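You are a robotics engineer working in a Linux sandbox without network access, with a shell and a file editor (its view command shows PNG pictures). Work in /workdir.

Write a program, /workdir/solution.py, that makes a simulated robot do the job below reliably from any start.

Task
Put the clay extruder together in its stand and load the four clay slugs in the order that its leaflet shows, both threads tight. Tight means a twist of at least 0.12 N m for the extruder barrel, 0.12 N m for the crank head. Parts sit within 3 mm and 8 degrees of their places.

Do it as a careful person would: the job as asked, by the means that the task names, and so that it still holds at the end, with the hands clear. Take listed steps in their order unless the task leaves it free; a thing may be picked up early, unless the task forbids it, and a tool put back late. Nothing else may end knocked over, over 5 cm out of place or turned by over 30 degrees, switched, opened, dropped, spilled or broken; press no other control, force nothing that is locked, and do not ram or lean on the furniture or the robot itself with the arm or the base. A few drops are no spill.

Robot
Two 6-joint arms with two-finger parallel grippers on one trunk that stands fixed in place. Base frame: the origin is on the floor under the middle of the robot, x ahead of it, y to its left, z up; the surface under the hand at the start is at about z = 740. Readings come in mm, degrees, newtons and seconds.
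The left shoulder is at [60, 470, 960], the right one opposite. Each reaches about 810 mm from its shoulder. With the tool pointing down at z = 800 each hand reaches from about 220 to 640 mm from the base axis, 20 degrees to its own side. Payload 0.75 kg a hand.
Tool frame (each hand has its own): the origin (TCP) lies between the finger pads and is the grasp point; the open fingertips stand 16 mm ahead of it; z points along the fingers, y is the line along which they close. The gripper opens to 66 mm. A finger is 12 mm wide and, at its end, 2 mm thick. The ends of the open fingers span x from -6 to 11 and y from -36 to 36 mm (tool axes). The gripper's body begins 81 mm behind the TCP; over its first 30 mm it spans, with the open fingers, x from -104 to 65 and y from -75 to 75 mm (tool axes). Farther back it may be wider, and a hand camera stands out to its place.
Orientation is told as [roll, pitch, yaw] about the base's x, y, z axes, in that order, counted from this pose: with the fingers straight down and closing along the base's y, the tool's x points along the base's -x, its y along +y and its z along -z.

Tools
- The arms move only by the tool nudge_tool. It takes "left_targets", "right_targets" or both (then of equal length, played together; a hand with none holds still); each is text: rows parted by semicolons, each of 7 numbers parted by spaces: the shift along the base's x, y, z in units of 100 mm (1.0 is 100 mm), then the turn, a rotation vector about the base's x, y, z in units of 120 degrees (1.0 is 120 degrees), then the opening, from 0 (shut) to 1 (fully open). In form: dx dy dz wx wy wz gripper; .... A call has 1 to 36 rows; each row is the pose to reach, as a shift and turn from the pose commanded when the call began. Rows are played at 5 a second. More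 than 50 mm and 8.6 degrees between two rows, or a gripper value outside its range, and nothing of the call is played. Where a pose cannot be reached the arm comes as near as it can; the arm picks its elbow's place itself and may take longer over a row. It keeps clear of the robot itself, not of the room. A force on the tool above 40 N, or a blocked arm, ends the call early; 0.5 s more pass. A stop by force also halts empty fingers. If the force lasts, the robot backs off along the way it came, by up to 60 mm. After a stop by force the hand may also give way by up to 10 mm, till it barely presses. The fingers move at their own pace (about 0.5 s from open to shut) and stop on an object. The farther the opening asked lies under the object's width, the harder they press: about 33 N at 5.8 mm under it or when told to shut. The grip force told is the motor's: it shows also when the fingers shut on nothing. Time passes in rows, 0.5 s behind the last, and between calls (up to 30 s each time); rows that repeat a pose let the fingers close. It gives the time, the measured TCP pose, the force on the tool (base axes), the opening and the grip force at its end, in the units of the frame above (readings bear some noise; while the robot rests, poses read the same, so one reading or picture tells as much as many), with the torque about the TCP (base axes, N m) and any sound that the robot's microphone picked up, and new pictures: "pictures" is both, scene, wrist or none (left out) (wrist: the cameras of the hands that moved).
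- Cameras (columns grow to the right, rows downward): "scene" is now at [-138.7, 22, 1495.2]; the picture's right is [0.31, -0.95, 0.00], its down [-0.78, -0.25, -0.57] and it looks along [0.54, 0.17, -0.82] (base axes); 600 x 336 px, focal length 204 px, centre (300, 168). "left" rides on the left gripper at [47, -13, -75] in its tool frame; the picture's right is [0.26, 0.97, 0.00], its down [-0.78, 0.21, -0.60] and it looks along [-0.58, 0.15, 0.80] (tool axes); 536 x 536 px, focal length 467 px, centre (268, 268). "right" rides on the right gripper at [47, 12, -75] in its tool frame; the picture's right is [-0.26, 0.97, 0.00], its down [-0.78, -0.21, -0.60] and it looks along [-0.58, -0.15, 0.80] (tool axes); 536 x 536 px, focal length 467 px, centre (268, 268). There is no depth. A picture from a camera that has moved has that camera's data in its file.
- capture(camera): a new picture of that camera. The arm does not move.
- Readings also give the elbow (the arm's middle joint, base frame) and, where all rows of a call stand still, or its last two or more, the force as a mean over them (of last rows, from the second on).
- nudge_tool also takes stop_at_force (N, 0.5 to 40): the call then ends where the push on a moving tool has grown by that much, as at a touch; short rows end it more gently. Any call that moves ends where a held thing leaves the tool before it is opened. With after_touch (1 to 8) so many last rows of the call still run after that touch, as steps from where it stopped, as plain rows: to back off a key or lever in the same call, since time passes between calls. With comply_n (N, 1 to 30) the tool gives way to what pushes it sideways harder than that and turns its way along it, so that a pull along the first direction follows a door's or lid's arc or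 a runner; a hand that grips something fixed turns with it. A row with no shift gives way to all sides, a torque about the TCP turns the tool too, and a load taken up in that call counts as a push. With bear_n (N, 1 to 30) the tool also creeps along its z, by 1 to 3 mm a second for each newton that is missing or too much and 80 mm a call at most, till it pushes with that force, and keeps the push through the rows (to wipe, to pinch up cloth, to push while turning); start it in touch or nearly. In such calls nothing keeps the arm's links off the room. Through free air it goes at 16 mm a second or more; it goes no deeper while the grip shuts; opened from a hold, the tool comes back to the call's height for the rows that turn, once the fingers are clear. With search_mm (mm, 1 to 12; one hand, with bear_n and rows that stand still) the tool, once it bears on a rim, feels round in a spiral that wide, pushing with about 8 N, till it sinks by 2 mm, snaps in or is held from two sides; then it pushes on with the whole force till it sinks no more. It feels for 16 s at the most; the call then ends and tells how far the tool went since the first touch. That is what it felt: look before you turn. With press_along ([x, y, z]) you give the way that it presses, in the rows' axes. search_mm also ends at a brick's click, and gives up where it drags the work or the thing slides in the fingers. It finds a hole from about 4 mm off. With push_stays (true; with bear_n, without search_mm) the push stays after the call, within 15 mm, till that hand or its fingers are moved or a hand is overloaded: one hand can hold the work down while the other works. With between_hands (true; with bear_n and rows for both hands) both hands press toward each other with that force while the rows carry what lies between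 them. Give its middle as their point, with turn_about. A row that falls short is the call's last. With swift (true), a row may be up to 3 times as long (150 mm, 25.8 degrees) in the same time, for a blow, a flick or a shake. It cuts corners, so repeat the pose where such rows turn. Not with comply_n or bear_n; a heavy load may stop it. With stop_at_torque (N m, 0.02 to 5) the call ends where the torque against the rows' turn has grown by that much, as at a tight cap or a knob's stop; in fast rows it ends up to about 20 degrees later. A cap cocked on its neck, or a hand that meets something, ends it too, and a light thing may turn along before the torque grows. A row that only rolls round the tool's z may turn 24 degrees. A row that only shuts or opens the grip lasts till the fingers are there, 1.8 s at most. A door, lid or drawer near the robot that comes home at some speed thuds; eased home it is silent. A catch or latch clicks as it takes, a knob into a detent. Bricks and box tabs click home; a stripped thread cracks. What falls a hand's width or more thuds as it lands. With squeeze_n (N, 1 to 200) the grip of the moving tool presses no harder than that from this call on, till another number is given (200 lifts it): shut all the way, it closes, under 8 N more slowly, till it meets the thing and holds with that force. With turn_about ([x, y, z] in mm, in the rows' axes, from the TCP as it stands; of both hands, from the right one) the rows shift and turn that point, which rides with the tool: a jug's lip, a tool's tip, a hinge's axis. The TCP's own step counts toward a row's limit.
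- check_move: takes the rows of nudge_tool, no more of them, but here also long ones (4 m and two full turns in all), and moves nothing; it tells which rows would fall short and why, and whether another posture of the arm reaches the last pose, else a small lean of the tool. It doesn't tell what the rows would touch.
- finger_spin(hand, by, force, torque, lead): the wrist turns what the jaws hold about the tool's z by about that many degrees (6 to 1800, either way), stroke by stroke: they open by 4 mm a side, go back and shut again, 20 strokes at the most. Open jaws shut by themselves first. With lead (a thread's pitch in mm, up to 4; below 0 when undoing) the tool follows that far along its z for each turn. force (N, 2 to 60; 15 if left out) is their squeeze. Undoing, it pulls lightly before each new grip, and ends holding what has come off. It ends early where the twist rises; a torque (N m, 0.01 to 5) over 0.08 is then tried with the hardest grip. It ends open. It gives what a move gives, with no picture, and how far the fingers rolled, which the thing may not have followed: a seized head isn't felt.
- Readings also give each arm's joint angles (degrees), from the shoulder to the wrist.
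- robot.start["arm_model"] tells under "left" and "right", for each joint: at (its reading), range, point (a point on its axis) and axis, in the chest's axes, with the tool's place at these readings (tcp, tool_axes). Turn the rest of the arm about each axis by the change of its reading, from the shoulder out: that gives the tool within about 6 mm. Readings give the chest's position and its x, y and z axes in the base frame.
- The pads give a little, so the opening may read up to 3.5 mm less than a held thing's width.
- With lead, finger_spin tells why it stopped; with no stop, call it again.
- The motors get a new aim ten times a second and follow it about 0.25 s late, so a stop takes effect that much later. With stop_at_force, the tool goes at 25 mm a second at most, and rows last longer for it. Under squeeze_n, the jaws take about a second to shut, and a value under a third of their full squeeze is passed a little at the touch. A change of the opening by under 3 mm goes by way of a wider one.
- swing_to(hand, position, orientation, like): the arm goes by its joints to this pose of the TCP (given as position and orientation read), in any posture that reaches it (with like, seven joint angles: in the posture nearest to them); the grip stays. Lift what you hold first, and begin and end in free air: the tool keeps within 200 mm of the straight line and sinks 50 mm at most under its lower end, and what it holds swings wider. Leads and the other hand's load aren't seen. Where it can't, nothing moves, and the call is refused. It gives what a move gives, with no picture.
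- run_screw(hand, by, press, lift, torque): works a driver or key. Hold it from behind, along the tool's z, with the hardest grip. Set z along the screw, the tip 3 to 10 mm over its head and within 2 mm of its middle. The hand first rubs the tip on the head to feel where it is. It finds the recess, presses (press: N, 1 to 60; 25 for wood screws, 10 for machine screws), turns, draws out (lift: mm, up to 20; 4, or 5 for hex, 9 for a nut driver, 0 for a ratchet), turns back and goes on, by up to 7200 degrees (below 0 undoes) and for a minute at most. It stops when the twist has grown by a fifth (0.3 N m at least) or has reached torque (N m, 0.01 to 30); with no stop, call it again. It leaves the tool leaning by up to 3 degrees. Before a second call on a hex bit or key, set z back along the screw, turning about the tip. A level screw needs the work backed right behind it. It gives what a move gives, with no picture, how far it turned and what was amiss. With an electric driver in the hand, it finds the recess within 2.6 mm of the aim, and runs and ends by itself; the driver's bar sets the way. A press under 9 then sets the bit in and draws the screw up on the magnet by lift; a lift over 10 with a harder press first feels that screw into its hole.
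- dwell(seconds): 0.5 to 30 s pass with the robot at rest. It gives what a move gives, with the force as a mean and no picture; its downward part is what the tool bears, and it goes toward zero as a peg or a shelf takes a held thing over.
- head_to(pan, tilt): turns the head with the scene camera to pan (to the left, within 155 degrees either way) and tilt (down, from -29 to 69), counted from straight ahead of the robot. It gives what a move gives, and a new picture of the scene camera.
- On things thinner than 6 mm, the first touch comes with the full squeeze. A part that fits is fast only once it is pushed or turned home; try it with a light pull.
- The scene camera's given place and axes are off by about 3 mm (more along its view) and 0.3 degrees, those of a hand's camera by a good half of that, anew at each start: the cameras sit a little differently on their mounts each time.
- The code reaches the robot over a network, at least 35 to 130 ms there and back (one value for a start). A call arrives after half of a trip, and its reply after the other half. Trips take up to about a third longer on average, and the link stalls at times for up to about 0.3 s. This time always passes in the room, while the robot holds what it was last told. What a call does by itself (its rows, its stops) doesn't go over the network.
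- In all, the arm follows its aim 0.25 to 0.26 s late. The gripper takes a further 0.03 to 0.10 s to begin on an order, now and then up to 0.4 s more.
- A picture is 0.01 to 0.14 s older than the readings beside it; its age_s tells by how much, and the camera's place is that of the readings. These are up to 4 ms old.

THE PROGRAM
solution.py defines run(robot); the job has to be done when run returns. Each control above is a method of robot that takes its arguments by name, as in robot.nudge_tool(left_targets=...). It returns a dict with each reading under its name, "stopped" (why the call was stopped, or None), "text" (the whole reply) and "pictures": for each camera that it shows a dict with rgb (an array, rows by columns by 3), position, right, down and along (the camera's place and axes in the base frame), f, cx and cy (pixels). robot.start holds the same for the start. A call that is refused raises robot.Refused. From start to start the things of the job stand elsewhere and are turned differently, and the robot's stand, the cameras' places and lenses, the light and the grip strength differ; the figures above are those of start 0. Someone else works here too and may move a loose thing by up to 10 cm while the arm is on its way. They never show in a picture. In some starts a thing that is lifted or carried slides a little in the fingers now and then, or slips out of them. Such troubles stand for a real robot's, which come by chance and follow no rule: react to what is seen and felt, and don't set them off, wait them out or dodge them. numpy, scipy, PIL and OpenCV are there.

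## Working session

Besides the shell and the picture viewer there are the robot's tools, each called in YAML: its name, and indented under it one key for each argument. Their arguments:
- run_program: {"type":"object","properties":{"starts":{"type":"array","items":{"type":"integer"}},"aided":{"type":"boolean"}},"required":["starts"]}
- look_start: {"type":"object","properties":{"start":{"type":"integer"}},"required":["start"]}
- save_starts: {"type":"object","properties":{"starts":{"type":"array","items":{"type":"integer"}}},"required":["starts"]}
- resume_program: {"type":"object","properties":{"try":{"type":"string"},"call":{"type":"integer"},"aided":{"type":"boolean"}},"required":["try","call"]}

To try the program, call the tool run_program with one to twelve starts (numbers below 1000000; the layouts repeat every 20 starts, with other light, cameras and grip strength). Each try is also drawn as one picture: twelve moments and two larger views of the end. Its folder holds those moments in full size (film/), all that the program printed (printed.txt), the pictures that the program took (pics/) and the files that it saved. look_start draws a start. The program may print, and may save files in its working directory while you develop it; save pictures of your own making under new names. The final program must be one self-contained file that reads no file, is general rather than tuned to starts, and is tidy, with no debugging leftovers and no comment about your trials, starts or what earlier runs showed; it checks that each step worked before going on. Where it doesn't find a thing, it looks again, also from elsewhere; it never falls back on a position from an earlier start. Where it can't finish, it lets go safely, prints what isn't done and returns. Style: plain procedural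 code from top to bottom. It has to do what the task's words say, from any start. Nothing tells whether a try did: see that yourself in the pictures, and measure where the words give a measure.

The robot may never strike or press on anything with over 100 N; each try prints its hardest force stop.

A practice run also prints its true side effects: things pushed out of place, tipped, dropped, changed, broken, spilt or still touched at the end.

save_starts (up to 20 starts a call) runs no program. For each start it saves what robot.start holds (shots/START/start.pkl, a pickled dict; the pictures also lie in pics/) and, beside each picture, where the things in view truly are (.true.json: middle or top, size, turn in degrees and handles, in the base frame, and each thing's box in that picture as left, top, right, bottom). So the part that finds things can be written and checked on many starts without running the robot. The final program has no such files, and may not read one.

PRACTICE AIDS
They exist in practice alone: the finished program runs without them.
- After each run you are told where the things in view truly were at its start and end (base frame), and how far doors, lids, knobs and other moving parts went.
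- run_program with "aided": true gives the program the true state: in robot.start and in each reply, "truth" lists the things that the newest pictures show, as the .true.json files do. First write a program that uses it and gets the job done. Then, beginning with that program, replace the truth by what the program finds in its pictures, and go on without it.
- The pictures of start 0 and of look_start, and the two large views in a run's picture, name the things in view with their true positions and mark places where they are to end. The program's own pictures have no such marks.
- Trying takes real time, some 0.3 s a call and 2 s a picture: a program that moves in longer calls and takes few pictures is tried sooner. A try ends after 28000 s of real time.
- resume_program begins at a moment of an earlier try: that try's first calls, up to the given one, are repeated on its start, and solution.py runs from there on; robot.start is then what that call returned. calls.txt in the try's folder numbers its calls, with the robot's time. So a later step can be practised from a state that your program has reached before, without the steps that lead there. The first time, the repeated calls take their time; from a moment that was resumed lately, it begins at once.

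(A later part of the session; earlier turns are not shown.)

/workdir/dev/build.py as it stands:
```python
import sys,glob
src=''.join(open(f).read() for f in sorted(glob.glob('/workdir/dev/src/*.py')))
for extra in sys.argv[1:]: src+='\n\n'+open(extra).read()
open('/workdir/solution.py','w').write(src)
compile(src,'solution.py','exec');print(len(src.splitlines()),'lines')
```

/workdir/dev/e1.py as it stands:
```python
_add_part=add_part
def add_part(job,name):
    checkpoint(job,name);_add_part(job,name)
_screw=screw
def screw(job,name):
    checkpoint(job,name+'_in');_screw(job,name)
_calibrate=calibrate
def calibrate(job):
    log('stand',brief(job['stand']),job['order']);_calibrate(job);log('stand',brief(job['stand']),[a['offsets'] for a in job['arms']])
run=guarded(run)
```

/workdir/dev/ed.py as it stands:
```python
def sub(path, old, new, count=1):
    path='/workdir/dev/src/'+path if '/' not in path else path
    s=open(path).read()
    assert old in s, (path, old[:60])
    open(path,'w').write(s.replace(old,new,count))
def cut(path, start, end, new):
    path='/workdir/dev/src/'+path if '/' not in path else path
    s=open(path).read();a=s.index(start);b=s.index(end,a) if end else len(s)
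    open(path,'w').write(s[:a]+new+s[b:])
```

```bash
cd /workdir; cat dev/src/60_handle.py
```

```text
# ---------------------------------------------------------------- picking up and putting in

SOCKET_TOP = 50.75
TOUCHING = -1.5  # the least room, as `comfort` tells it, with which a grip is still tried
SHIFTS = np.vstack([np.zeros(3), 3 * np.eye(3), -3 * np.eye(3)])


def assembly(job):
    """The stand with those parts in it that show from outside."""
    return joined([STAND] + [placed(PARTS[name]["shape"], *pose) for name, pose in job["seats"].items()])


def mouth(job):
    """The stand's uppermost part, with its origin in the mouth that takes the next one, and that mouth's height."""
    if not job["seats"]:
        return raised(STAND, -SOCKET_TOP), SOCKET_TOP
    name, (_, seat) = list(job["seats"].items())[-1]
    return raised(PARTS[name]["shape"], -PARTS[name]["height"]), seat[2] + PARTS[name]["height"]


def mouth_place(job):
    return job["stand"][1] + UP * mouth(job)[1]


def tool_place(grip, R, p):
    """The tool's position for gripping, turned as R, at the point p."""
    return p - R @ [grip[1], 0, grip[2]]


def grip_pose(grip, p, yaw, tilt):
    """The tool's pose for gripping an upright part that stands at p."""
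    R = pointing(yaw, tilt)
    return R, tool_place(grip, R, p + UP * grip[0])


def best_yaw(arm, grip, solids, points, R, p, tilt, period):
    """How well it suits to hold a part at this pose, and the best yaw for that."""
    middle = outward(arm, p)
    first = middle + wrapped(heading(R[:, 1]) - middle, period) if period else middle
    yaws = [yaw for yaw in first + np.arange(-12, 13) * (period or 10) if abs(yaw - middle) <= 120]
    return max((comfort(arm, solids, points, *grip_pose(grip, p, yaw, tilt)) - abs(yaw - middle) / 90, yaw)
               for yaw in yaws)


def entry_yaw(job, arm, name, solids, grip, tilt):
    """How well it suits to bring a part to the mouth with this grip and tilt, and the best yaw for that."""
    points, period = hand_points(PARTS[name]["width"] + 18), 60 * (name == "nozzle")
    return best_yaw(arm, grip, solids, points, job["stand"][0], mouth_place(job) + UP * 15, tilt, period)


def plan(job, name):
    """Choose the arm and how to turn the tool for picking a part up, such that it can be put in as well."""
    part = PARTS[name]
    R, p = job["places"][name]
    round_part, round_stand = obstacles(job, p), obstacles(job, job["stand"][1])
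    points = hand_points(part["width"] + 18)
    coming_in = np.vstack([points, points - [0, 0, 25]])
    best = dict(score=-np.inf)
    for tilt, arm in itertools.product(sorted(range(-16, 57, 4), key=abs), job["arms"]):
        if best["score"] > 10 - abs(tilt) / 8:
            break
        picking, yaw = best_yaw(arm, part["grip"], round_part, coming_in, R, p, tilt, part["period"])
        room = min(picking, entry_yaw(job, arm, name, round_stand, part["grip"], tilt)[0])
        if room - abs(tilt) / 8 > best["score"]:
            best = dict(score=room - abs(tilt) / 8, room=room, arm=arm, R=pointing(yaw, tilt))
    return best


def set_fingers(job, arm, opening, **options):
    move(job, arm, [arm["aim"]] * 2, opening, **options)


def rise(job, arm, height):
    """Lift the tool straight up."""
    pose = tool_pose(arm)
    glide(job, arm, *lifted(arm, pose, pose[1][2] + height))


def over(arm, name, grip, R, p):
    """The pose from which the open fingers come down round a part, to the pose R, p."""
    return lifted(arm, (R, p - R[:, 2] * (PARTS[name]["height"] - grip[0] - grip[2] + 32)))


def close_in(job, arm, name, R, p, level=1.3):
    """Bring the open fingers down round a part, to within `level` of this pose's height."""
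    arm["asked"] = min(PARTS[name]["width"] + 18, FULL_OPENING)
    steer(job, arm, *lifted(arm, (R, p - R[:, 2] * 8)), 2.5, 4)
    steer(job, arm, R, p, 1.1, level)


def shut_on(job, arm, name, by_its_ends=False):
    """Shut the fingers on a part, and check that they hold something of its size."""
    set_fingers(job, arm, 0, squeeze_n=PARTS[name]["squeeze"])
    arm["width"] = PARTS[name]["height" if by_its_ends else "width"]
    if not holds(arm):
        raise Trouble(f"the fingers did not close on {called(name)}")


def measure_part(job, arm, name):
    """Fit a part anew from just above its place. A die that was lost may lie on its rest or beside it."""
    (R, p), view = job["places"][name], look(job, arm)
    if name in job["fallen"] and (lean(R) > 2 or at_stand(job, p)):
        fit = fit_fallen(view, name, [R], middle_of(name, R, p), 4, 25)
    else:
        levels = (0, -DIE_REST, DIE_REST) if name == "die" and name in job["fallen"] else (0,)
        fit = max((fit_part(view, name, R, p + UP * level, 4, 25) for level in levels), key=merit)
    if fit["share"] < 0.55 or np.linalg.norm(fit["p"] - p) > 20:
        raise Trouble(f"{called(name)} is no longer where it was")
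    job["places"][name] = fit["R"], fit["p"]
    return fit


def pick(job, arm, name, grip, R):
    """Grip a part with the tool turned as R, and lift it.

    On the stand, the fingertips keep above the mouth. Near the base, the part is drawn out from under its edge.
    """
    R_part, p_part = job["places"][name]
    travel(job, arm, *over(arm, name, grip, R, tool_place(grip, R, p_part + R_part[:, 2] * grip[0])), FULL_OPENING)
    fit = measure_part(job, arm, name)
    R = fit["R"] @ R_part.T @ R
    p = tool_place(grip, R, fit["p"] + fit["R"][:, 2] * grip[0])
    if at_stand(job, middle_of(name, fit["R"], fit["p"])):
        tips = box([-2, -PARTS[name]["width"] / 2, 16], [8, PARTS[name]["width"] / 2, 16])
        p[2] = max(p[2], mouth_place(job)[2] + 2 - (tips @ R[2]).min())
        close_in(job, arm, name, R, p)
    elif name == "die" and name in job["fallen"]:
        close_in(job, arm, name, R, p + UP * 5)
        press_down(job, arm, R, p - UP * 3, 0.5)
    else:
        close_in(job, arm, name, R, p)
    shut_on(job, arm, name, abs(R[:, 1] @ fit["R"][:, 2]) > 0.7)
    R, p = tool_pose(arm)
    off_base = np.array([np.clip(SHADE_EDGE - p[0], 0, 15), 0, 0])
    off_middle = R[:, 1] @ (middle_of(name, fit["R"], fit["p"]) - p)
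    arm["load"] = dict(name=name, R=R.T @ fit["R"], p=R.T @ (fit["p"] - p) - [0, off_middle, 0],
                       origin=(fit["R"], fit["p"] + off_base))
    del job["places"][name]
    glide(job, arm, *lifted(arm, (R, p + off_base), p[2] + 25))


def holding_pose(arm, R, p):
    """The tool's pose that holds its load at p, upright in the frame R, with the pads closing along that frame's y."""
    load = arm["load"]
    up = load["R"][:, 2]
    sideways = np.array([0, 1, 0]) - up * up[1]
    sideways /= np.linalg.norm(sideways)
    R_tool = R @ np.array([np.cross(sideways, up), sideways, up])
    return R_tool, p - R_tool @ load["p"]


def measure_mouth(job, view):
    """The pose of the stand's uppermost mouth as this picture shows it."""
    top, height = mouth(job)
    R, p = job["stand"][0], job["stand"][1] + UP * height
    shape = raised(assembly(job), -height)
    whole = best_fit(view, shape, [(R, p + shift) for shift in SHIFTS], [3, 3, 3, 1, 1, 1.5], 16)
    fit = fit_shape(view, dict(top, planes=shape["planes"]), whole["R"], whole["p"], [0.7, 0.7, 0.7, 0.7, 0.7, 1.5])
    if fit["share"] < 0.45 or fit["count"] < 20:
        raise Trouble("the extruder doesn't show as it should")
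    return whole["R"], fit["p"]


def hover(job, arm, yaw):
    """Bring the load over the mouth, as little to one side as lets the camera see it, and measure both."""
    entry = mouth_place(job)
    rim = entry + loop(15, 0)
    choices = []
    for x, y in itertools.product(range(-30, 31, 5), repeat=2):
        R, p = holding_pose(arm, turn(UP * yaw), entry + turn(UP * yaw) @ [x, y, 16])
        seen = visible(arm["view"], project(arm["view"], (rim - p) @ R)).mean()
        choices.append((min(seen, 0.85) - np.hypot(x, y) / 70 + min(slack(arm, R, p) - 3, 0) / 10, R, p))
    _, R, p = max(choices, key=lambda choice: choice[0])
    travel(job, arm, *lifted(arm, (R, p)))
    return measure_mouth(job, look(job, arm))


def let_go(job, arm, height, back=0.0, pressing=True):
    """Stop pressing, open the fingers, and draw the hand so far back along them and then up by this height."""
    arm["load"] = None
    if pressing:
        glide(job, arm, *tool_pose(arm))
    set_fingers(job, arm, FULL_OPENING)
    if back:
        R, p = tool_pose(arm)
        glide(job, arm, *lifted(arm, (R, p - R[:, 2] * back)))
    rise(job, arm, height)


def above_grip(name, grip="grip"):
    """How far the open hand has to rise to come clear of a part."""
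    return PARTS[name]["height"] - PARTS[name][grip][0] + 25


def fingertip_room(arm):
    """How far the load may go into the mouth before the fingertips meet the rim. With the crank they pass outside."""
    load = arm["load"]
    if load["name"] == "crank":
        return np.inf
    return min((np.array([x, 0, 16]) - load["p"]) @ load["R"][:, 2] for x in (-3, 9))


def line_up(job, arm, name):
    """Hold the load just over the mouth, turned to fit. Gives its frame and the mouth's place."""
    up, foot = arm["load"]["R"][:, 2], arm["load"]["p"]
    tilt = heading([-up[2], -up[0]])
    suits, yaw = entry_yaw(job, arm, name, obstacles(job, job["stand"][1]), (0, foot[0], foot[2]), tilt)
    if suits < -5:
        raise Trouble(f"{called(name)} has swung in the fingers, too far to be put in")
    R_mouth, entry = hover(job, arm, yaw)
    R = R_mouth @ turn(UP * (yaw - heading(R_mouth[:, 0])))
    if name == "nozzle":
        held = R_mouth.T @ holding_pose(arm, R, entry)[0] @ arm["load"]["R"]
        R = R @ turn(-UP * wrapped(heading(held[:, 0]), 60))
    steer(job, arm, *holding_pose(arm, R, entry + R[:, 2] * 11), 2, 3)
    look(job, arm)
    steer(job, arm, *holding_pose(arm, R, entry + R[:, 2] * max(3.5, 1.5 - fingertip_room(arm))), 0.6, 1.5)
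    return R, entry


def lower(job, arm, name, R, entry):
    """Lower the load into the mouth as far as the fingertips allow (the die not at all). Tells if it went in."""
    wanted, enough, hardest = PARTS[name]["entering"]
    if not wanted:
        return True
    depth = min(wanted, fingertip_room(arm) - 1)
    return press_down(job, arm, *holding_pose(arm, R, entry - R[:, 2] * depth), hardest) < max(depth - enough, 1.5)


def note_put_in(job, arm):
    """Note that the load is now in the stand."""
    name = arm["load"]["name"]
    if "rest" in PARTS[name]:
        turned = heading((job["stand"][0].T @ tool_pose(arm)[0] @ arm["load"]["R"])[:, 0])
        job["seats"][name] = turn(UP * turned * (name == "crank")), UP * PARTS[name]["rest"]
    job["put_in"].append(name)


def put_in(job, arm, name):
    """Set the load into the mouth and let go of it. A loose part slides down the rest of the way, from a still hand."""
    look(job, arm)
    for _ in range(3):
        if lower(job, arm, name, *line_up(job, arm, name)):
            break
        rise(job, arm, 20)
    else:
        raise Trouble(f"{called(name)} did not go in")
    note_put_in(job, arm)
    let_go(job, arm, above_grip(name), pressing="seat" in PARTS[name])


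def set_down(job, arm, R_part, place):
    """Set the load down on a place, turned as R_part, and let go of it."""
    load = arm["load"]
    R = R_part @ load["R"].T
    middle = R @ middle_of(load["name"], load["R"], load["p"])
    p = place - [middle[0], middle[1], (load_points(load) @ R[2]).min()]
    rise(job, arm, 25)
    travel(job, arm, *lifted(arm, (R, p + UP * 15)))
    press_down(job, arm, R, p - UP * 3, 0.0)
    job["places"][load["name"]] = R_part, R @ load["p"] + p
    let_go(job, arm, above_grip(load["name"]), 25)


# ---------------------------------------------------------------- standing a fallen part up

def clear_place(job, arm, solids):
    """A place on the table that has room round it and lies well within the arm's reach."""
    places = job["stand"][1] + [(x, y, 0) for x in range(-120, 101, 20) for y in range(-260, 261, 20)]
    return max(places, key=lambda place: min(clearance(solids, place + loop(5, 5, 4)), 70)
               - abs(np.linalg.norm((place - arm["shoulder"])[:2]) - 450) / 8)


def settling(name, angle, swing):
    """What it costs to let go of a part that leans by this angle, in a direction so far from straight outward.

    The cost is least if it surely drops on its foot. Lying, it is stood up most easily if it points to one side.
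    """
    quarters = round(abs(angle) / 90)
    tipping = heading([PARTS[name]["height"], PARTS[name]["width"]])
    off = abs(wrapped(angle, 90))
    if off >= (90 - tipping if quarters == 1 else tipping) / 2:
        return np.inf
    aside = abs(swing) if angle > 0 else 180 - abs(swing)
    return quarters * (10 + abs(aside - 70) / 20) + off / 15


def ways_to_turn(job, arm, name, grip, points):
    """The ways to move a part to a clear place, as (worth, its orientation, the tool's, its pose there).

    Gripped by its sides, it can be tipped up. Gripped by its ends, it can only be laid down more handily.
    """
    part, R_part, solids = PARTS[name], job["places"][name][0], obstacles(job)
    place = clear_place(job, arm, solids)
    middle = outward(arm, place)
    settings = [(comfort(arm, solids, points, *grip_pose(grip, place, middle + swing, tilt)) - abs(swing) / 90,
                 swing, tilt) for swing in range(-120, 121, 20) for tilt in range(-50, 81, 5)]
    crosswise = pointing(best_yaw(arm, grip, solids, points, turn(UP * middle), place, 0, 180)[1], 0)
    ends = [R_part] if "seat" in part else [R_part, R_part @ turn([180, 0, 0])]
    ways = []
    for tilt in range(-180, 180, 5):
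        endings = [(room / 2 - settling(name, wrapped(tilt - last), swing) + np.cos(np.radians(last)), swing, last)
                   for room, swing, last in settings if room > 0]
        worth, swing, last = max(endings, default=(-np.inf, 0, 0))
        ways += [(worth, end, end @ pointing(yaw, tilt), pointing(middle + swing, last))
                 for end in ends for yaw in range(0, 360, 30 if part["period"] else 10)]
        ways += [(-15, R_part, R_part @ turn([side, 0, 0]) @ pointing(0, tilt), crosswise)
                 for side in (90, -90) if name not in TALL_PARTS]
    return [(worth - R[2, 2], end, R, (R_there @ R.T @ end, place)) for worth, end, R, R_there in ways
            if worth > -np.inf and R[2, 2] < -0.55 and abs(R[2, 1]) < 0.15]


def turn_over(job, name):
    """Set a part on a clear place: upright, or else so that it can be stood up next. Tells if a hand could grip it."""
    part, (R_part, foot) = PARTS[name], job["places"][name]
    grip, middle = (part["body"], 3, 16 if name == "die" else 12), middle_of(name, R_part, foot)
    solids = obstacles(job, np.linspace(foot, foot + R_part[:, 2] * part["height"], 5))
    points = hand_points(part["width"] + 18)
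    choices = []
    for arm in job["arms"]:
        for worth, end, R, goal in ways_to_turn(job, arm, name, grip, points):
            room = comfort(arm, solids, points, R, tool_place(grip, R, middle + UP * 5))
            if room > TOUCHING:
                choices.append((worth + room, arm, end, R, goal))
    if not choices:
        return False
    _, arm, end, R, goal = max(choices, key=lambda choice: choice[0])
    job["places"][name] = end, middle - end[:, 2] * grip[0]
    job["fallen"].add(name)
    pick(job, take_turn(job, arm), name, grip, R)
    arm["load"]["origin"] = goal
    set_down(job, arm, *goal)
    return True
```

```bash
cd /workdir; cat dev/src/65_check.py dev/src/70_screw.py dev/src/80_run.py; cat dev/x_res.py; ls dev/x*.py dev/p5*.py dev/p6*.py dev/ed.py; ls runs/051_start365 runs/053_start365 | head -40
```

```text
# ---------------------------------------------------------------- checking what was put in

FINGERTIPS = (0, 3, 16)
# How red and how blue the bore looks against the stand's plate, by the part that is uppermost in it.
BORE_TINTS = dict(nozzle=(-0.35, 0.55), die=(0.19, 0.07), white=(0.19, 0.07), black=(0.19, 0.07), purple=(0.19, 0.31),
                  pink=(0.58, 0.25), piston=(0.38, -0.76))


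def take_back(job, name):
    """Note that a part is not in its place in the stand after all."""
    job["seats"].pop(name, None)
    job["put_in"].remove(name)
    job["fallen"].add(name)
    job["places"][name] = job["stand"]


def measure_seat(job, arm, name):
    """The pose of the uppermost part in a picture from the side, and how far it is over its seat and out of true."""
    part, (R, p) = PARTS[name], job["seats"][name]
    R_stand, p_stand = job["stand"]
    others = {other: pose for other, pose in job["seats"].items() if other != name}
    below = placed(assembly(dict(seats=others)), R.T, -R.T @ p)
    planes = below["planes"] + part["shape"]["planes"]
    turns = range(0, part["period"], 15) if part["period"] else [0]
    wobble = 0.2 if "twist" in part else 2
    spread = [0.2, 0.2, 2, wobble, wobble, 8 if part["period"] else 0]
    for swing in (0, 50, -50):
        view = look_at(job, arm, p_stand + p + UP * min(part["height"] / 2, 15), 210, swing, 16)
        if not view:
            continue
        base = best_fit(view, dict(below, planes=planes), [(R_stand @ R, p_stand + p + shift) for shift in SHIFTS],
                        [3, 3, 3, 1, 1, 1.5], 16)
        starts = [(base["R"] @ turn(UP * angle), base["p"] + UP * z) for z in (0, 3, 6, 9) for angle in turns]
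        fit = best_fit(view, dict(part["shape"], planes=planes), starts, spread, 0)
        if min(base["share"], fit["share"]) > 0.6:
            return (fit["R"], fit["p"]), (fit["p"] - base["p"])[2] + p[2] - part["seat"], lean(base["R"].T @ fit["R"])
    take_back(job, name)
    raise Trouble(f"{called(name)} doesn't show in the stand")


def check_nozzle(job, arm):
    """See that the nozzle is down in its socket."""
    _, height, angle = measure_seat(job, arm, "nozzle")
    if height > 2.5 or angle > 5:
        take_back(job, "nozzle")
        raise Trouble("the nozzle is not down in its socket")


def ring_share(view, ring):
    """How much of a ring shows as an edge."""
    pixels = project(view, ring)
    normals = pixels - pixels.mean(0)
    offsets, clear = edge_profiles(view, pixels, normals / np.linalg.norm(normals, axis=1)[:, None], 3)
    return (clear * (np.abs(offsets) < 0.7)).max(1).mean()


def blue_round(view, entry):
    """The points of a ring on the die's seat, about its middle, and how blue each of them looks."""
    ring = loop(0.4 * PARTS["die"]["width"], 0)[:-1]
    red, _, blue = seen_at(view, view["smooth"], entry + ring - UP * 9).T + 8
    return ring, np.log(blue / red)


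def lies_square(view, name, R, entry, clear):
    """Whether a loose part lies square in the bore: the die hides all the blue under it, others show a round rim."""
    if name == "die":
        return np.ptp(blue_round(view, entry)[1]) < 0.45
    rims = [loop(PARTS[name]["width"] / 2, -depth) @ R.T + entry for depth in range(6, 90, 2)]
    return max(ring_share(view, rim) for rim in rims) > clear


def where_to_push(view, name, entry):
    """The point, from the mouth's middle, to which the fingertips push a stuck part: a tilted die on its high side."""
    if name != "die":
        return -3 * UP
    ring, blue = blue_round(view, entry)
    return turn(UP * heading(blue @ ring)) @ [-5.5, 0, -10]


def lies_on_rim(job, arm, name):
    """Whether a loose part stands or lies level on the mouth, so that pushing it cannot help."""
    pose = perched(job, arm, name)
    return bool(pose) and abs(wrapped(lean(pose[0]), 90)) < 15 and middle_of(name, *pose)[2] > mouth_place(job)[2]


def poke(job, arm, goal):
    """Push what has stuck in the mouth down with the shut fingertips, towards this point from the mouth's middle."""
    entry = mouth_place(job)
    solids, points = obstacles(job, entry), hand_points(FULL_OPENING)
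    choices = [(*best_yaw(arm, FINGERTIPS, solids, points, job["stand"][0], entry + UP * 25, tilt, 0), tilt)
               for tilt in range(0, 45, 4)]
    _, yaw, tilt = max(choices, key=lambda choice: choice[0] - choice[2] / 8)
    travel(job, arm, *lifted(arm, grip_pose(FINGERTIPS, entry + UP * 35, yaw, tilt)))
    entry = measure_mouth(job, look(job, arm))[1]
    set_fingers(job, arm, 0, squeeze_n=10)
    steer(job, arm, *grip_pose(FINGERTIPS, entry + np.append(goal[:2], 20), yaw, tilt), 1.0, 3)
    press_down(job, arm, *grip_pose(FINGERTIPS, entry + goal, yaw, tilt), 4)
    rise(job, arm, 32 - goal[2])
    set_fingers(job, arm, FULL_OPENING)


def shows_in_bore(job, view, name, entry):
    """Whether the bore has about the colour that it takes on from this part."""
    rings = np.vstack([loop(share * PARTS[name]["width"], -10) for share in (0.325, 0.38, 0.435)])
    bore, plate = (seen_at(view, view["smooth"], points) for points in (entry + rings, job["stand"][1] + loop(45, 14)))
    seen = tints_of(bore, np.median(plate, axis=0)).mean(0)[:2]
    gaps = {other: np.linalg.norm(seen - tint) for other, tint in BORE_TINTS.items()}
    return gaps[name] <= 1.5 * min(gaps.values())


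def check_inside(job, arm, name):
    """See from above that a loose part lies square down in the bore, and help it down where it has stuck."""
    for clear in (0.42, 0.33, 0.27, 0.27):
        view = look_down(job, arm, mouth_place(job))
        R, entry = measure_mouth(job, view)
        square = lies_square(view, name, R, entry, clear)
        if square or not lies_square(view, name, R, entry, 0.27) and lies_on_rim(job, arm, name):
            break
        poke(job, arm, where_to_push(view, name, entry))
    if not square:
        take_back(job, name)
        raise Trouble(f"{called(name)} is stuck in the mouth")
    if not shows_in_bore(job, view, name, entry):
        take_back(job, name)
        raise Trouble(f"{called(name)} doesn't show in the bore")


# ---------------------------------------------------------------- screwing

PITCH = 1.5
# Twists as they are felt, in N m. The joints' friction alone may feel like 0.11, and a weak grip slips at 0.24.
# On its seat, a thread's twist grows by about 0.04 with each step of a stroke.
RISING, FIRM, HARD = 0.11, 0.16, 0.3
BEARING = 3.5  # N
BAR_PLAY = 22.0  # how far the crank's bar may be turned from the middle of the gap between the fingers


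def plan_strokes(job, name):
    """Choose the arm and the least tilt that allow good strokes round the stand's axis, and their range of yaws."""
    foot = job["stand"][1] + job["seats"][name][1]
    plans = []
    for arm, tilt in itertools.product(job["arms"], range(0, 37, 4)):
        middle = outward(arm, foot)
        sweep = next((angle for angle in range(0, 155, 2) for side in (-1, 1)
                      if slack(arm, *grip_pose(PARTS[name]["twist"], foot, middle + side * angle, tilt)) < 0), 155) - 2
        enough = 95 - BAR_PLAY if name == "crank" else 60
        plans.append((min(sweep, enough) - tilt / 20 + sweep / 1000, arm, tilt, (middle - sweep, middle + sweep)))
    return max(plans, key=lambda plan: plan[0])[1:]


def first_yaw(name, R, yaws):
    """The yaw at which the next stroke begins, with the part turned as R."""
    if name != "crank":
        return yaws[1]
    bar = yaws[1] + BAR_PLAY - (yaws[1] + BAR_PLAY - heading(R[:, 1])) % 180
    return min(yaws[1], bar if bar > yaws[0] + 60 else bar + BAR_PLAY)


def twist_felt(arm):
    """The twist that resists a clockwise turn, from the torque about the tool's axis and the lag of the hand's roll."""
    axis = arm["read"][0][:, 2]
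    told = -np.dot(arm["reply"][arm["side"] + "_torque"], axis)
    lag = inverse(arm, *arm["aim"])[5] - inverse(arm, *arm["read"])[5] - 0.3
    return (told + STIFFNESS[5] * lag) / 2 / -axis[2]


def is_tight(felt, openings):
    """Whether the last steps' twists show a tight thread. One that pries the fingers apart is all the grip can give."""
    pried = (openings[-1] - min(openings[-4:]) > 0.25 and max(felt[-3:]) > FIRM
             and sum(twist > RISING for twist in felt[-4:]) > 2)
    return pried or felt[-1] > HARD or sum(twist > FIRM for twist in felt[-9:]) > 4


def is_slipping(felt, openings):
    """Whether the grip has given way. Turned on from here, the part would roll out from between the pads."""
    return max(felt[-3:]) > FIRM and (felt[-1] < max(felt[-3:]) - 0.1 or openings[-1] < max(openings[-3:]) - 0.4)


def stroke(job, arm, name, angle, felt):
    """Turn the gripped part clockwise by up to this angle, adding each step's twist to `felt`. Tells if it got tight.

    The hand bears down on the part, the harder the more it rises, so that it cannot draw anything out of the stand.
    """
    R, p = tool_pose(arm)
    axis = p + R @ [PARTS[name]["twist"][1], 0, PARTS[name]["twist"][2]]
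    way = [(turn(-UP * turned) @ R, axis + turn(-UP * turned) @ (p - axis) - UP * PITCH * turned / 360)
           for turned in np.arange(4, angle + 1, 4)]
    openings, heights = [arm["opening"]], []
    while way:
        count = 1 if max(felt[-2:]) > RISING else 3
        heights.append(tool_pose(arm)[1][2])
        press = min(BEARING + heights[-1] - min(heights), 9.0)
        move(job, arm, [command_for(arm, joints_for(arm, *pose), 0.0, press) for pose in way[:count]])
        del way[:count]
        if twist_felt(arm) > RISING:
            move(job, arm, [arm["aim"]] * 3)
        felt.append(twist_felt(arm))
        openings.append(arm["opening"])
        if is_tight(felt, openings):
            return True
        if len(openings) > 3 and is_slipping(felt, openings):
            break
    return False


def screw(job, name):
    """Screw a part home, stroke by stroke, till it is tight and down on its seat."""
    part = PARTS[name]
    arm, tilt, yaws = plan_strokes(job, name)
    take_turn(job, arm)
    R_stand, p_stand = job["stand"]
    R, foot = R_stand @ job["seats"][name][0], p_stand + job["seats"][name][1]
    felt = [0.0]
    for _ in range(18):
        gripping = grip_pose(part["twist"], foot, first_yaw(name, R, yaws), tilt)
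        travel(job, arm, *over(arm, name, part["twist"], *gripping), FULL_OPENING)
        fit = fit_part(look(job, arm), name, R, foot, 3, 16, any_turn=True)
        if fit["share"] < 0.5:
            R, foot = measure_seat(job, arm, name)[0]
            continue
        R, foot = fit["R"], fit["p"]
        yaw = first_yaw(name, R, yaws)
        close_in(job, arm, name, *grip_pose(part["twist"], foot, yaw, tilt), 3.0)
        shut_on(job, arm, name)
        tight = stroke(job, arm, name, yaw - yaws[0], felt)
        R = turn(UP * (heading(tool_pose(arm)[0][:, 1]) - 90 - yaw)) @ R
        job["seats"][name] = R_stand.T @ R, UP * part["seat" if tight else "rest"]
        let_go(job, arm, above_grip(name, "twist"))
        if tight:
            if measure_seat(job, arm, name)[1] > 2.8:
                raise Trouble(f"{called(name)} is hard to turn before it is down")
            return
    raise Trouble(f"{called(name)} does not get tight")


# ---------------------------------------------------------------- the job

def note_loss(job, arm):
    """Note that the load has left the fingers. Over the mouth it may have dropped in, which the step's check shows."""
    name = arm["load"]["name"]
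    R, p = tool_pose(arm)
    place = np.append((R @ arm["load"]["p"] + p)[:2], TABLE)
    job["fallen"].add(name)
    if at_stand(job, place):
        note_put_in(job, arm)
    else:
        job["places"][name] = np.eye(3), place
    arm["load"] = None


def recover(job):
    """Put back what a hand still holds, and bring the hands up into free air. Shut fingers may be in a bore."""
    for arm in job["arms"]:
        with contextlib.suppress(Trouble):
            if arm["load"] and holds(arm):
                set_down(job, arm, *arm["load"]["origin"])
        if arm["load"]:
            note_loss(job, arm)
        with contextlib.suppress(Trouble):
            if arm["opening"] < 2:
                rise(job, arm, 30)
            if arm["asked"] < FULL_OPENING or arm["read"][1][2] < LOWEST_LOOK:
                let_go(job, arm, 70)


def find_and_plan(job, name):
    """Find a part and plan how to take it. One that has fallen over or is hemmed in is first set on a clear place."""
    for moves in range(5):
        look_for(job, name)
        choice = plan(job, name) if lean(job["places"][name][0]) < 12 else None
        if choice and (choice["room"] > TOUCHING or moves) or not turn_over(job, name):
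            break
    if not choice:
        raise Trouble(f"{called(name)} lies so that no hand can stand it up")
    return choice


def fetch(job, name):
    """Find a part, pick it up and put it into the stand."""
    choice = find_and_plan(job, name)
    arm = take_turn(job, choice["arm"])
    pick(job, arm, name, PARTS[name]["grip"], choice["R"])
    put_in(job, arm, name)


def add_part(job, name):
    """Do the leaflet's step for one part and check it. Try again where it goes wrong, but not after two bumps."""
    job["bumps"] = 0
    for _ in range(6):
        try:
            if name not in job["put_in"]:
                fetch(job, name)
            if name == "nozzle":
                check_nozzle(job, job["working"])
            elif "twist" in PARTS[name]:
                screw(job, name)
            else:
                check_inside(job, job["working"], name)
            return
        except Trouble as trouble:
            print(f"Trouble with {called(name)}: {trouble}")
            recover(job)
        if job["bumps"] > 1:
            break
    raise Trouble(f"{called(name)} could not be put in its place")


def run(robot):
    """Do the leaflet's steps in their order, then take both hands clear."""
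    job = dict(robot=robot, arms=[new_arm(robot.start, side) for side in ("left", "right")], working=None,
               stand=None, clutter=[], places={}, put_in=[], seats={}, fallen=set(), bumps=0)
    to_do = ["nozzle", "die", "barrel", "slugs", "piston", "crank"]
    try:
        for arm in job["arms"]:
            take_over(job, arm)
        survey(job)
        calibrate(job)
        to_do[3:4] = job["order"]
        while to_do:
            add_part(job, to_do[0])
            del to_do[0]
        print("The extruder is put together and loaded, and both threads are tight.")
    except (Trouble, robot.Refused) as trouble:
        print(f"Stopped, because {trouble}. Not done: {', '.join(map(called, to_do))}.")
        recover(job)
    for arm in job["arms"]:
        with contextlib.suppress(Trouble):
            park(job, arm)
def resume(ck,n):
    job=restore(ck);W.n=n
    for a in job['arms']:
        take_readings(a,W.start);a['asked']=FULL_OPENING if a['opening']>60 else 0;take_over(job,a)
    return job
dev/ed.py
dev/p50.py
dev/p51.py
dev/p52.py
dev/p53.py
dev/p54.py
dev/x1.py
dev/x2.py
dev/x_ck.py
dev/x_drop.py
dev/x_drop3.py
dev/x_res.py
dev/x_settle.py
runs/051_start365:
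ov
views

runs/053_start365:
ov
viewsls: cannot access 'dev/p6*.py': No such file or directory
```

```bash
cd /workdir; cp dev/src/*.py dev/src_v7/; cat > dev/x_abort.py <<'EOF'
_print2=print
def print(*a,**k):
    _print2(*a,**k)
    s=' '.join(map(str,a))
    if "doesn't show as it should" in s or "doesn't show in the stand" in s or 'was not found' in s: raise RuntimeError('abort')
EOF
python3 dev/build.py dev/dbg.py dev/e1.py dev/x_abort.py; cat dev/ed.py; cat dev/sum.py; cat dev/pics.py; sync
```

```text
1991 lines
def sub(path, old, new, count=1):
    path='/workdir/dev/src/'+path if '/' not in path else path
    s=open(path).read()
    assert old in s, (path, old[:60])
    open(path,'w').write(s.replace(old,new,count))
def cut(path, start, end, new):
    path='/workdir/dev/src/'+path if '/' not in path else path
    s=open(path).read();a=s.index(start);b=s.index(end,a) if end else len(s)
    open(path,'w').write(s[:a]+new+s[b:])
import sys,glob,re
for d in sorted(sum([glob.glob('/workdir/runs/%s*'%a) for a in sys.argv[1:]],[])):
    out=[];last=None;ns=0
    for l in open(d+'/log.txt'):
        w=l.split()
        if len(w)<3: continue
        if w[2]=='twists': last=w[3:];ns+=1
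        elif w[2]=='measure_seat' and last: out.append('[%d strokes %s | %s]'%(ns,' '.join(last[-6:]),w[-2]));last=None;ns=0
        elif w[2]=='poke': out.append('poke@'+w[0])
        elif w[2]=='PRINT' and 'put together' not in l: out.append('!%s@%s'%(' '.join(w[3:])[:70],w[0]))
        elif w[2]=='STOP': out.append('STOP@'+w[0])
        elif w[2]=='turn_over': out.append('turn_over@'+w[0])
    print(d.split('/')[-1],' '.join(out))
# pics.py cols size RUN:call,call : raw pictures of calls
import sys,glob,cv2,pickle,numpy as np
cols=int(sys.argv[1]);S=int(sys.argv[2]);T=[]
for a in sys.argv[3:]:
  r,ns=a.split(':')
  for n in ns.split(','):
    fs=sorted(glob.glob('runs/%s*/views/%04d_*.pkl'%(r,int(n))))
    if not fs: print('no',n);continue
    v=pickle.load(open(fs[0],'rb'));im=v['rgb'][::-1,::-1,::-1];im=(255*(im/255.)**.75).astype(np.uint8)
    for c in cv2.findContours(np.ascontiguousarray(v['covered'][::-1,::-1]).astype(np.uint8),cv2.RETR_LIST,cv2.CHAIN_APPROX_SIMPLE)[0]: cv2.polylines(im,[c],True,(0,0,255),1)
    o=cv2.resize(im,(S,S),interpolation=cv2.INTER_AREA if S<536 else cv2.INTER_CUBIC);cv2.putText(o,r[4:]+' '+n,(3,14),0,.45,(0,255,255));T.append(o)
while len(T)%cols:T.append(T[0]*0)
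cv2.imwrite('view/tmp.png',np.vstack([np.hstack(T[k:k+cols]) for k in range(0,len(T),cols)]))
```

run_program:
  starts: [383,393]

```text
start 383: the program ran to its end; ended at 1418 s after 729 calls; force stops 0; side effects: none; picture: runs/055_start383/film.png
truly, at the start (base frame, mm): extruder nozzle middle [605.0, -53.0, 749.0], turned 104.0 degrees; die disc middle [402.0, -212.0, 757.0], turned -95.0 degrees; brass piston middle [526.0, 121.0, 748.0], turned 21.0 degrees; extruder barrel middle [384.0, 6.0, 783.0], turned -38.0 degrees; crank head middle [456.0, 142.0, 779.0], turned 147.0 degrees; label middle [443.0, 323.0, 802.0], turned -90.0 degrees; label stand middle [445.0, 323.0, 771.0], turned -90.0 degrees; die rest middle [402.0, -212.0, 747.0], turned -95.0 degrees; extruder stand middle [475.0, -15.0, 765.0], turned -90.0 degrees; pink mailer right inner wall middle [393.0, 413.0, 741.0], turned to -0.0 degrees (shut 90.0, open 0.0); oval teal stone middle [415.0, -335.0, 745.0], turned -90.0 degrees; pink mailer right outer wall middle [393.0, 475.0, 741.0], turned to -0.0 degrees (shut 90.0, open 0.0); pink mailer right front ear middle [315.0, 484.0, 741.0], turned to -0.0 degrees (shut 90.0, open 0.0); small daisy stone middle [380.0, -382.0, 745.0], turned -70.0 degrees; pink mailer right back ear middle [471.0, 484.0, 741.0], turned to 0.0 degrees (shut 90.0, open 0.0); purple teardrop stone middle [448.0, -384.0, 745.0], turned -115.0 degrees
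truly, at the end (base frame, mm): brass piston middle [474.0, -16.0, 858.0], turned 86.0 degrees; extruder barrel middle [475.0, -15.0, 833.0], turned 21.0 degrees; crank head middle [475.0, -15.0, 904.0], turned -140.0 degrees; pink mailer right front ear middle [315.0, 484.0, 741.0], turned to -0.0 degrees (shut 90.0, open 0.0); pink mailer right outer wall middle [393.0, 475.0, 741.0], turned to -0.0 degrees (shut 90.0, open 0.0); label middle [443.0, 323.0, 802.0], turned -90.0 degrees; pink mailer right inner wall middle [393.0, 413.0, 741.0], turned to -0.0 degrees (shut 90.0, open 0.0); small daisy stone middle [380.0, -382.0, 745.0], turned -70.0 degrees; brass necklace middle [444.0, -540.0, 753.0], turned -90.0 degrees; setting pad middle [445.0, -540.0, 745.0], turned -90.0 degrees; pink mailer front wall middle [314.0, 585.0, 741.0], turned to 0.0 degrees (shut 90.0, open 0.0); purple teardrop stone middle [448.0, -384.0, 745.0], turned -115.0 degrees; pink mailer middle [393.0, 585.0, 741.0], turned -90.0 degrees; pink mailer right back ear middle [471.0, 484.0, 741.0], turned to 0.0 degrees (shut 90.0, open 0.0); oval teal stone middle [415.0, -335.0, 745.0], turned -90.0 degrees; label stand middle [445.0, 323.0, 771.0], turned -90.0 degrees
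truly, parts that move: pink mailer right inner wall turns from 90 (shut) to 0 (open) degrees: -0 at the start, -0 to -0 on the way, -0 at the end; pink mailer right outer wall turns from 90 (shut) to 0 (open) degrees: -0 at the start, -0 to -0 on the way, -0 at the end; pink mailer right front ear turns from 90 (shut) to 0 (open) degrees: -0 at the start, -0 to -0 on the way, -0 at the end; pink mailer right back ear turns from 90 (shut) to 0 (open) degrees: 0 at the start, 0 to 0 on the way, 0 at the end; pink mailer front wall turns from 90 (shut) to 0 (open) degrees: 0 at the start, 0 to 0 on the way, 0 at the end; pink mailer back wall turns from 90 (shut) to 0 (open) degrees: -0 at the start, -0 to -0 on the way, -0 at the end; pink mailer right wall top turns from 90 (shut) to 0 (open) degrees: -0 at the start, -0 to -0 on the way, -0 at the end; pink mailer left front ear turns from 90 (shut) to 0 (open) degrees: -0 at the start, -0 to -0 on the way, -0 at the end
Trouble with the white slug: the fingers did not close on the white slug
The extruder is put together and loaded, and both threads are tight.

start 393: the program ran to its end; ended at 1233 s after 676 calls; force stops 0; side effects: none; picture: runs/055_start393/film.png
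truly, at the start (base frame, mm): extruder nozzle middle [333.0, -184.0, 749.0], turned 97.0 degrees; die disc middle [299.0, -44.0, 757.0], turned -88.0 degrees; purple clay slug middle [536.0, 43.0, 747.0], turned -170.0 degrees; white clay slug middle [539.0, 174.0, 747.0], turned 44.0 degrees; pink clay slug middle [399.0, -102.0, 747.0], turned -71.0 degrees; black clay slug middle [512.0, 293.0, 747.0], turned 91.0 degrees; brass piston middle [475.0, -29.0, 748.0], turned -177.0 degrees; extruder barrel middle [533.0, -19.0, 783.0], turned -161.0 degrees; crank head middle [422.0, 223.0, 779.0], turned 54.0 degrees; extruder stand middle [425.0, 85.0, 765.0], turned -90.0 degrees; die rest middle [299.0, -44.0, 747.0], turned -88.0 degrees; oval teal stone middle [365.0, -235.0, 745.0], turned -90.0 degrees; round yellow stone middle [430.0, -235.0, 745.0], turned -105.0 degrees; small daisy stone middle [330.0, -282.0, 745.0], turned -70.0 degrees; purple teardrop stone middle [398.0, -284.0, 745.0], turned -115.0 degrees; square pink stone middle [465.0, -282.0, 745.0], turned -80.0 degrees
truly, at the end (base frame, mm): extruder nozzle middle [425.0, 85.0, 791.0], turned 28.0 degrees; extruder barrel middle [425.0, 85.0, 833.0], turned -129.0 degrees; crank head middle [425.0, 85.0, 905.0], turned 46.0 degrees; label middle [393.0, 423.0, 802.0], turned -90.0 degrees; label stand middle [395.0, 423.0, 771.0], turned -90.0 degrees; brass necklace middle [394.0, -440.0, 753.0], turned -90.0 degrees; setting pad middle [395.0, -440.0, 745.0], turned -90.0 degrees; pink mailer right inner wall middle [343.0, 513.0, 741.0], turned to -0.0 degrees (shut 90.0, open 0.0); pink mailer right outer wall middle [343.0, 575.0, 741.0], turned to -0.0 degrees (shut 90.0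, open 0.0); pink mailer right front ear middle [265.0, 584.0, 741.0], turned to -0.0 degrees (shut 90.0, open 0.0); pink mailer right back ear middle [421.0, 584.0, 741.0], turned to 0.0 degrees (shut 90.0, open 0.0); small daisy stone middle [330.0, -282.0, 745.0], turned -70.0 degrees; pink mailer right lid wing middle [503.0, 591.0, 741.0], turned to 0.0 degrees (shut 90.0, open 0.0); pink mailer middle [343.0, 685.0, 741.0], turned -90.0 degrees; pink mailer front wall middle [264.0, 685.0, 741.0], turned to 0.0 degrees (shut 90.0, open 0.0); pink mailer back wall middle [423.0, 685.0, 741.0], turned to -0.0 degrees (shut 90.0, open 0.0)
truly, parts that move: pink mailer right inner wall turns from 90 (shut) to 0 (open) degrees: -0 at the start, -0 to -0 on the way, -0 at the end; pink mailer right outer wall turns from 90 (shut) to 0 (open) degrees: -0 at the start, -0 to -0 on the way, -0 at the end; pink mailer right front ear turns from 90 (shut) to 0 (open) degrees: -0 at the start, -0 to -0 on the way, -0 at the end; pink mailer right back ear turns from 90 (shut) to 0 (open) degrees: 0 at the start, 0 to 0 on the way, 0 at the end; pink mailer right wall top turns from 90 (shut) to 0 (open) degrees: -0 at the start, -0 to -0 on the way, -0 at the end; pink mailer right lid wing turns from 90 (shut) to 0 (open) degrees: 0 at the start, 0 to 0 on the way, 0 at the end; pink mailer front wall turns from 90 (shut) to 0 (open) degrees: 0 at the start, 0 to 0 on the way, 0 at the end; pink mailer back wall turns from 90 (shut) to 0 (open) degrees: -0 at the start, -0 to -0 on the way, -0 at the end
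The extruder is put together and loaded, and both threads are tight.
```

```bash
cd /workdir; ls -la --time-style=full-iso runs/055_start383 runs/055_start393 | head -50; python3 dev/sum.py 055; uptime
```

```text
runs/055_start383:
total 2252
drwxr-xr-x   7 agent agent    4096 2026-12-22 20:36:41.473938155 +0000 .
drwxr-xr-x 220 agent agent   12288 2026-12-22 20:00:36.166035396 +0000 ..
-rw-r--r--   1 agent agent  767973 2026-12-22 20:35:53.670206330 +0000 calls.pkl
-rw-r--r--   1 agent agent   16814 1970-01-01 00:00:00.000000000 +0000 calls.txt
drwxr-xr-x   2 agent agent    4096 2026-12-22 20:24:06.209972073 +0000 ck
drwxr-xr-x   2 agent agent    4096 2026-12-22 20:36:41.413938157 +0000 film
-rw-r--r--   1 agent agent 1298098 1970-01-01 00:00:00.000000000 +0000 film.png
-rw-r--r--   1 agent agent   50299 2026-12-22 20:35:53.670206330 +0000 log.txt
drwxr-xr-x   2 agent agent   12288 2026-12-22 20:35:47.349940585 +0000 ov
drwxr-xr-x   2 agent agent   12288 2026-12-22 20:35:45.957461296 +0000 pics
-rw-r--r--   1 agent agent     142 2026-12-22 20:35:47.361891957 +0000 printed.txt
-rw-r--r--   1 agent agent   96384 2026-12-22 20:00:36.176952063 +0000 solution.py
drwxr-xr-x   2 agent agent    4096 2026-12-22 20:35:47.357940585 +0000 views

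runs/055_start393:
total 2164
drwxr-xr-x   7 agent agent    4096 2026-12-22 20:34:15.653944703 +0000 .
drwxr-xr-x 220 agent agent   12288 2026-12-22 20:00:36.166035396 +0000 ..
-rw-r--r--   1 agent agent  729642 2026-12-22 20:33:36.957366190 +0000 calls.pkl
-rw-r--r--   1 agent agent   15518 1970-01-01 00:00:00.000000000 +0000 calls.txt
drwxr-xr-x   2 agent agent    4096 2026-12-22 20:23:35.933973432 +0000 ck
drwxr-xr-x   2 agent agent    4096 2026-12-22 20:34:15.589944706 +0000 film
-rw-r--r--   1 agent agent 1269660 1970-01-01 00:00:00.000000000 +0000 film.png
-rw-r--r--   1 agent agent   39856 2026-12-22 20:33:36.957946441 +0000 log.txt
drwxr-xr-x   2 agent agent    4096 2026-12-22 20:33:33.173946611 +0000 ov
drwxr-xr-x   2 agent agent   12288 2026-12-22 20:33:31.831193991 +0000 pics
-rw-r--r--   1 agent agent      69 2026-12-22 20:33:33.186151406 +0000 printed.txt
-rw-r--r--   1 agent agent   96384 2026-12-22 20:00:36.071489872 +0000 solution.py
drwxr-xr-x   2 agent agent    4096 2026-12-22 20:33:33.181946611 +0000 views
055_start383 [9 strokes 16 14 18 17 43 35 | 0.07] !Trouble with the white slug: the fingers did not close on the white sl@334 [14 strokes 39 38 | -0.24]
055_start393 [5 strokes 30 28 31 29 41 38 | 0.51] [7 strokes 26 25 26 24 31 31 | -0.01]
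 20:57:05 up  1:12,  0 users,  load average: 0.01, 0.01, 0.00
```

```bash
cd /workdir; python3 dev/build.py && python3 -m py_compile solution.py && awk 'length>120' solution.py | wc -l; grep -n "pickle\|open(\|imwrite\|truth\|log(\"\|abort" solution.py; tail -22 solution.py; ls runs | grep -c "start4[0-9][0-9]"; cp solution.py dev/final_solution.py; sync
```

```text
1830 lines
0

def run(robot):
    """Do the leaflet's steps in their order, then take both hands clear."""
    job = dict(robot=robot, arms=[new_arm(robot.start, side) for side in ("left", "right")], working=None,
               stand=None, clutter=[], places={}, put_in=[], seats={}, fallen=set(), bumps=0)
    to_do = ["nozzle", "die", "barrel", "slugs", "piston", "crank"]
    try:
        for arm in job["arms"]:
            take_over(job, arm)
        survey(job)
        calibrate(job)
        to_do[3:4] = job["order"]
        while to_do:
            add_part(job, to_do[0])
            del to_do[0]
        print("The extruder is put together and loaded, and both threads are tight.")
    except (Trouble, robot.Refused) as trouble:
        print(f"Stopped, because {trouble}. Not done: {', '.join(map(called, to_do))}.")
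        recover(job)
    for arm in job["arms"]:
        with contextlib.suppress(Trouble):
            park(job, arm)
0
```

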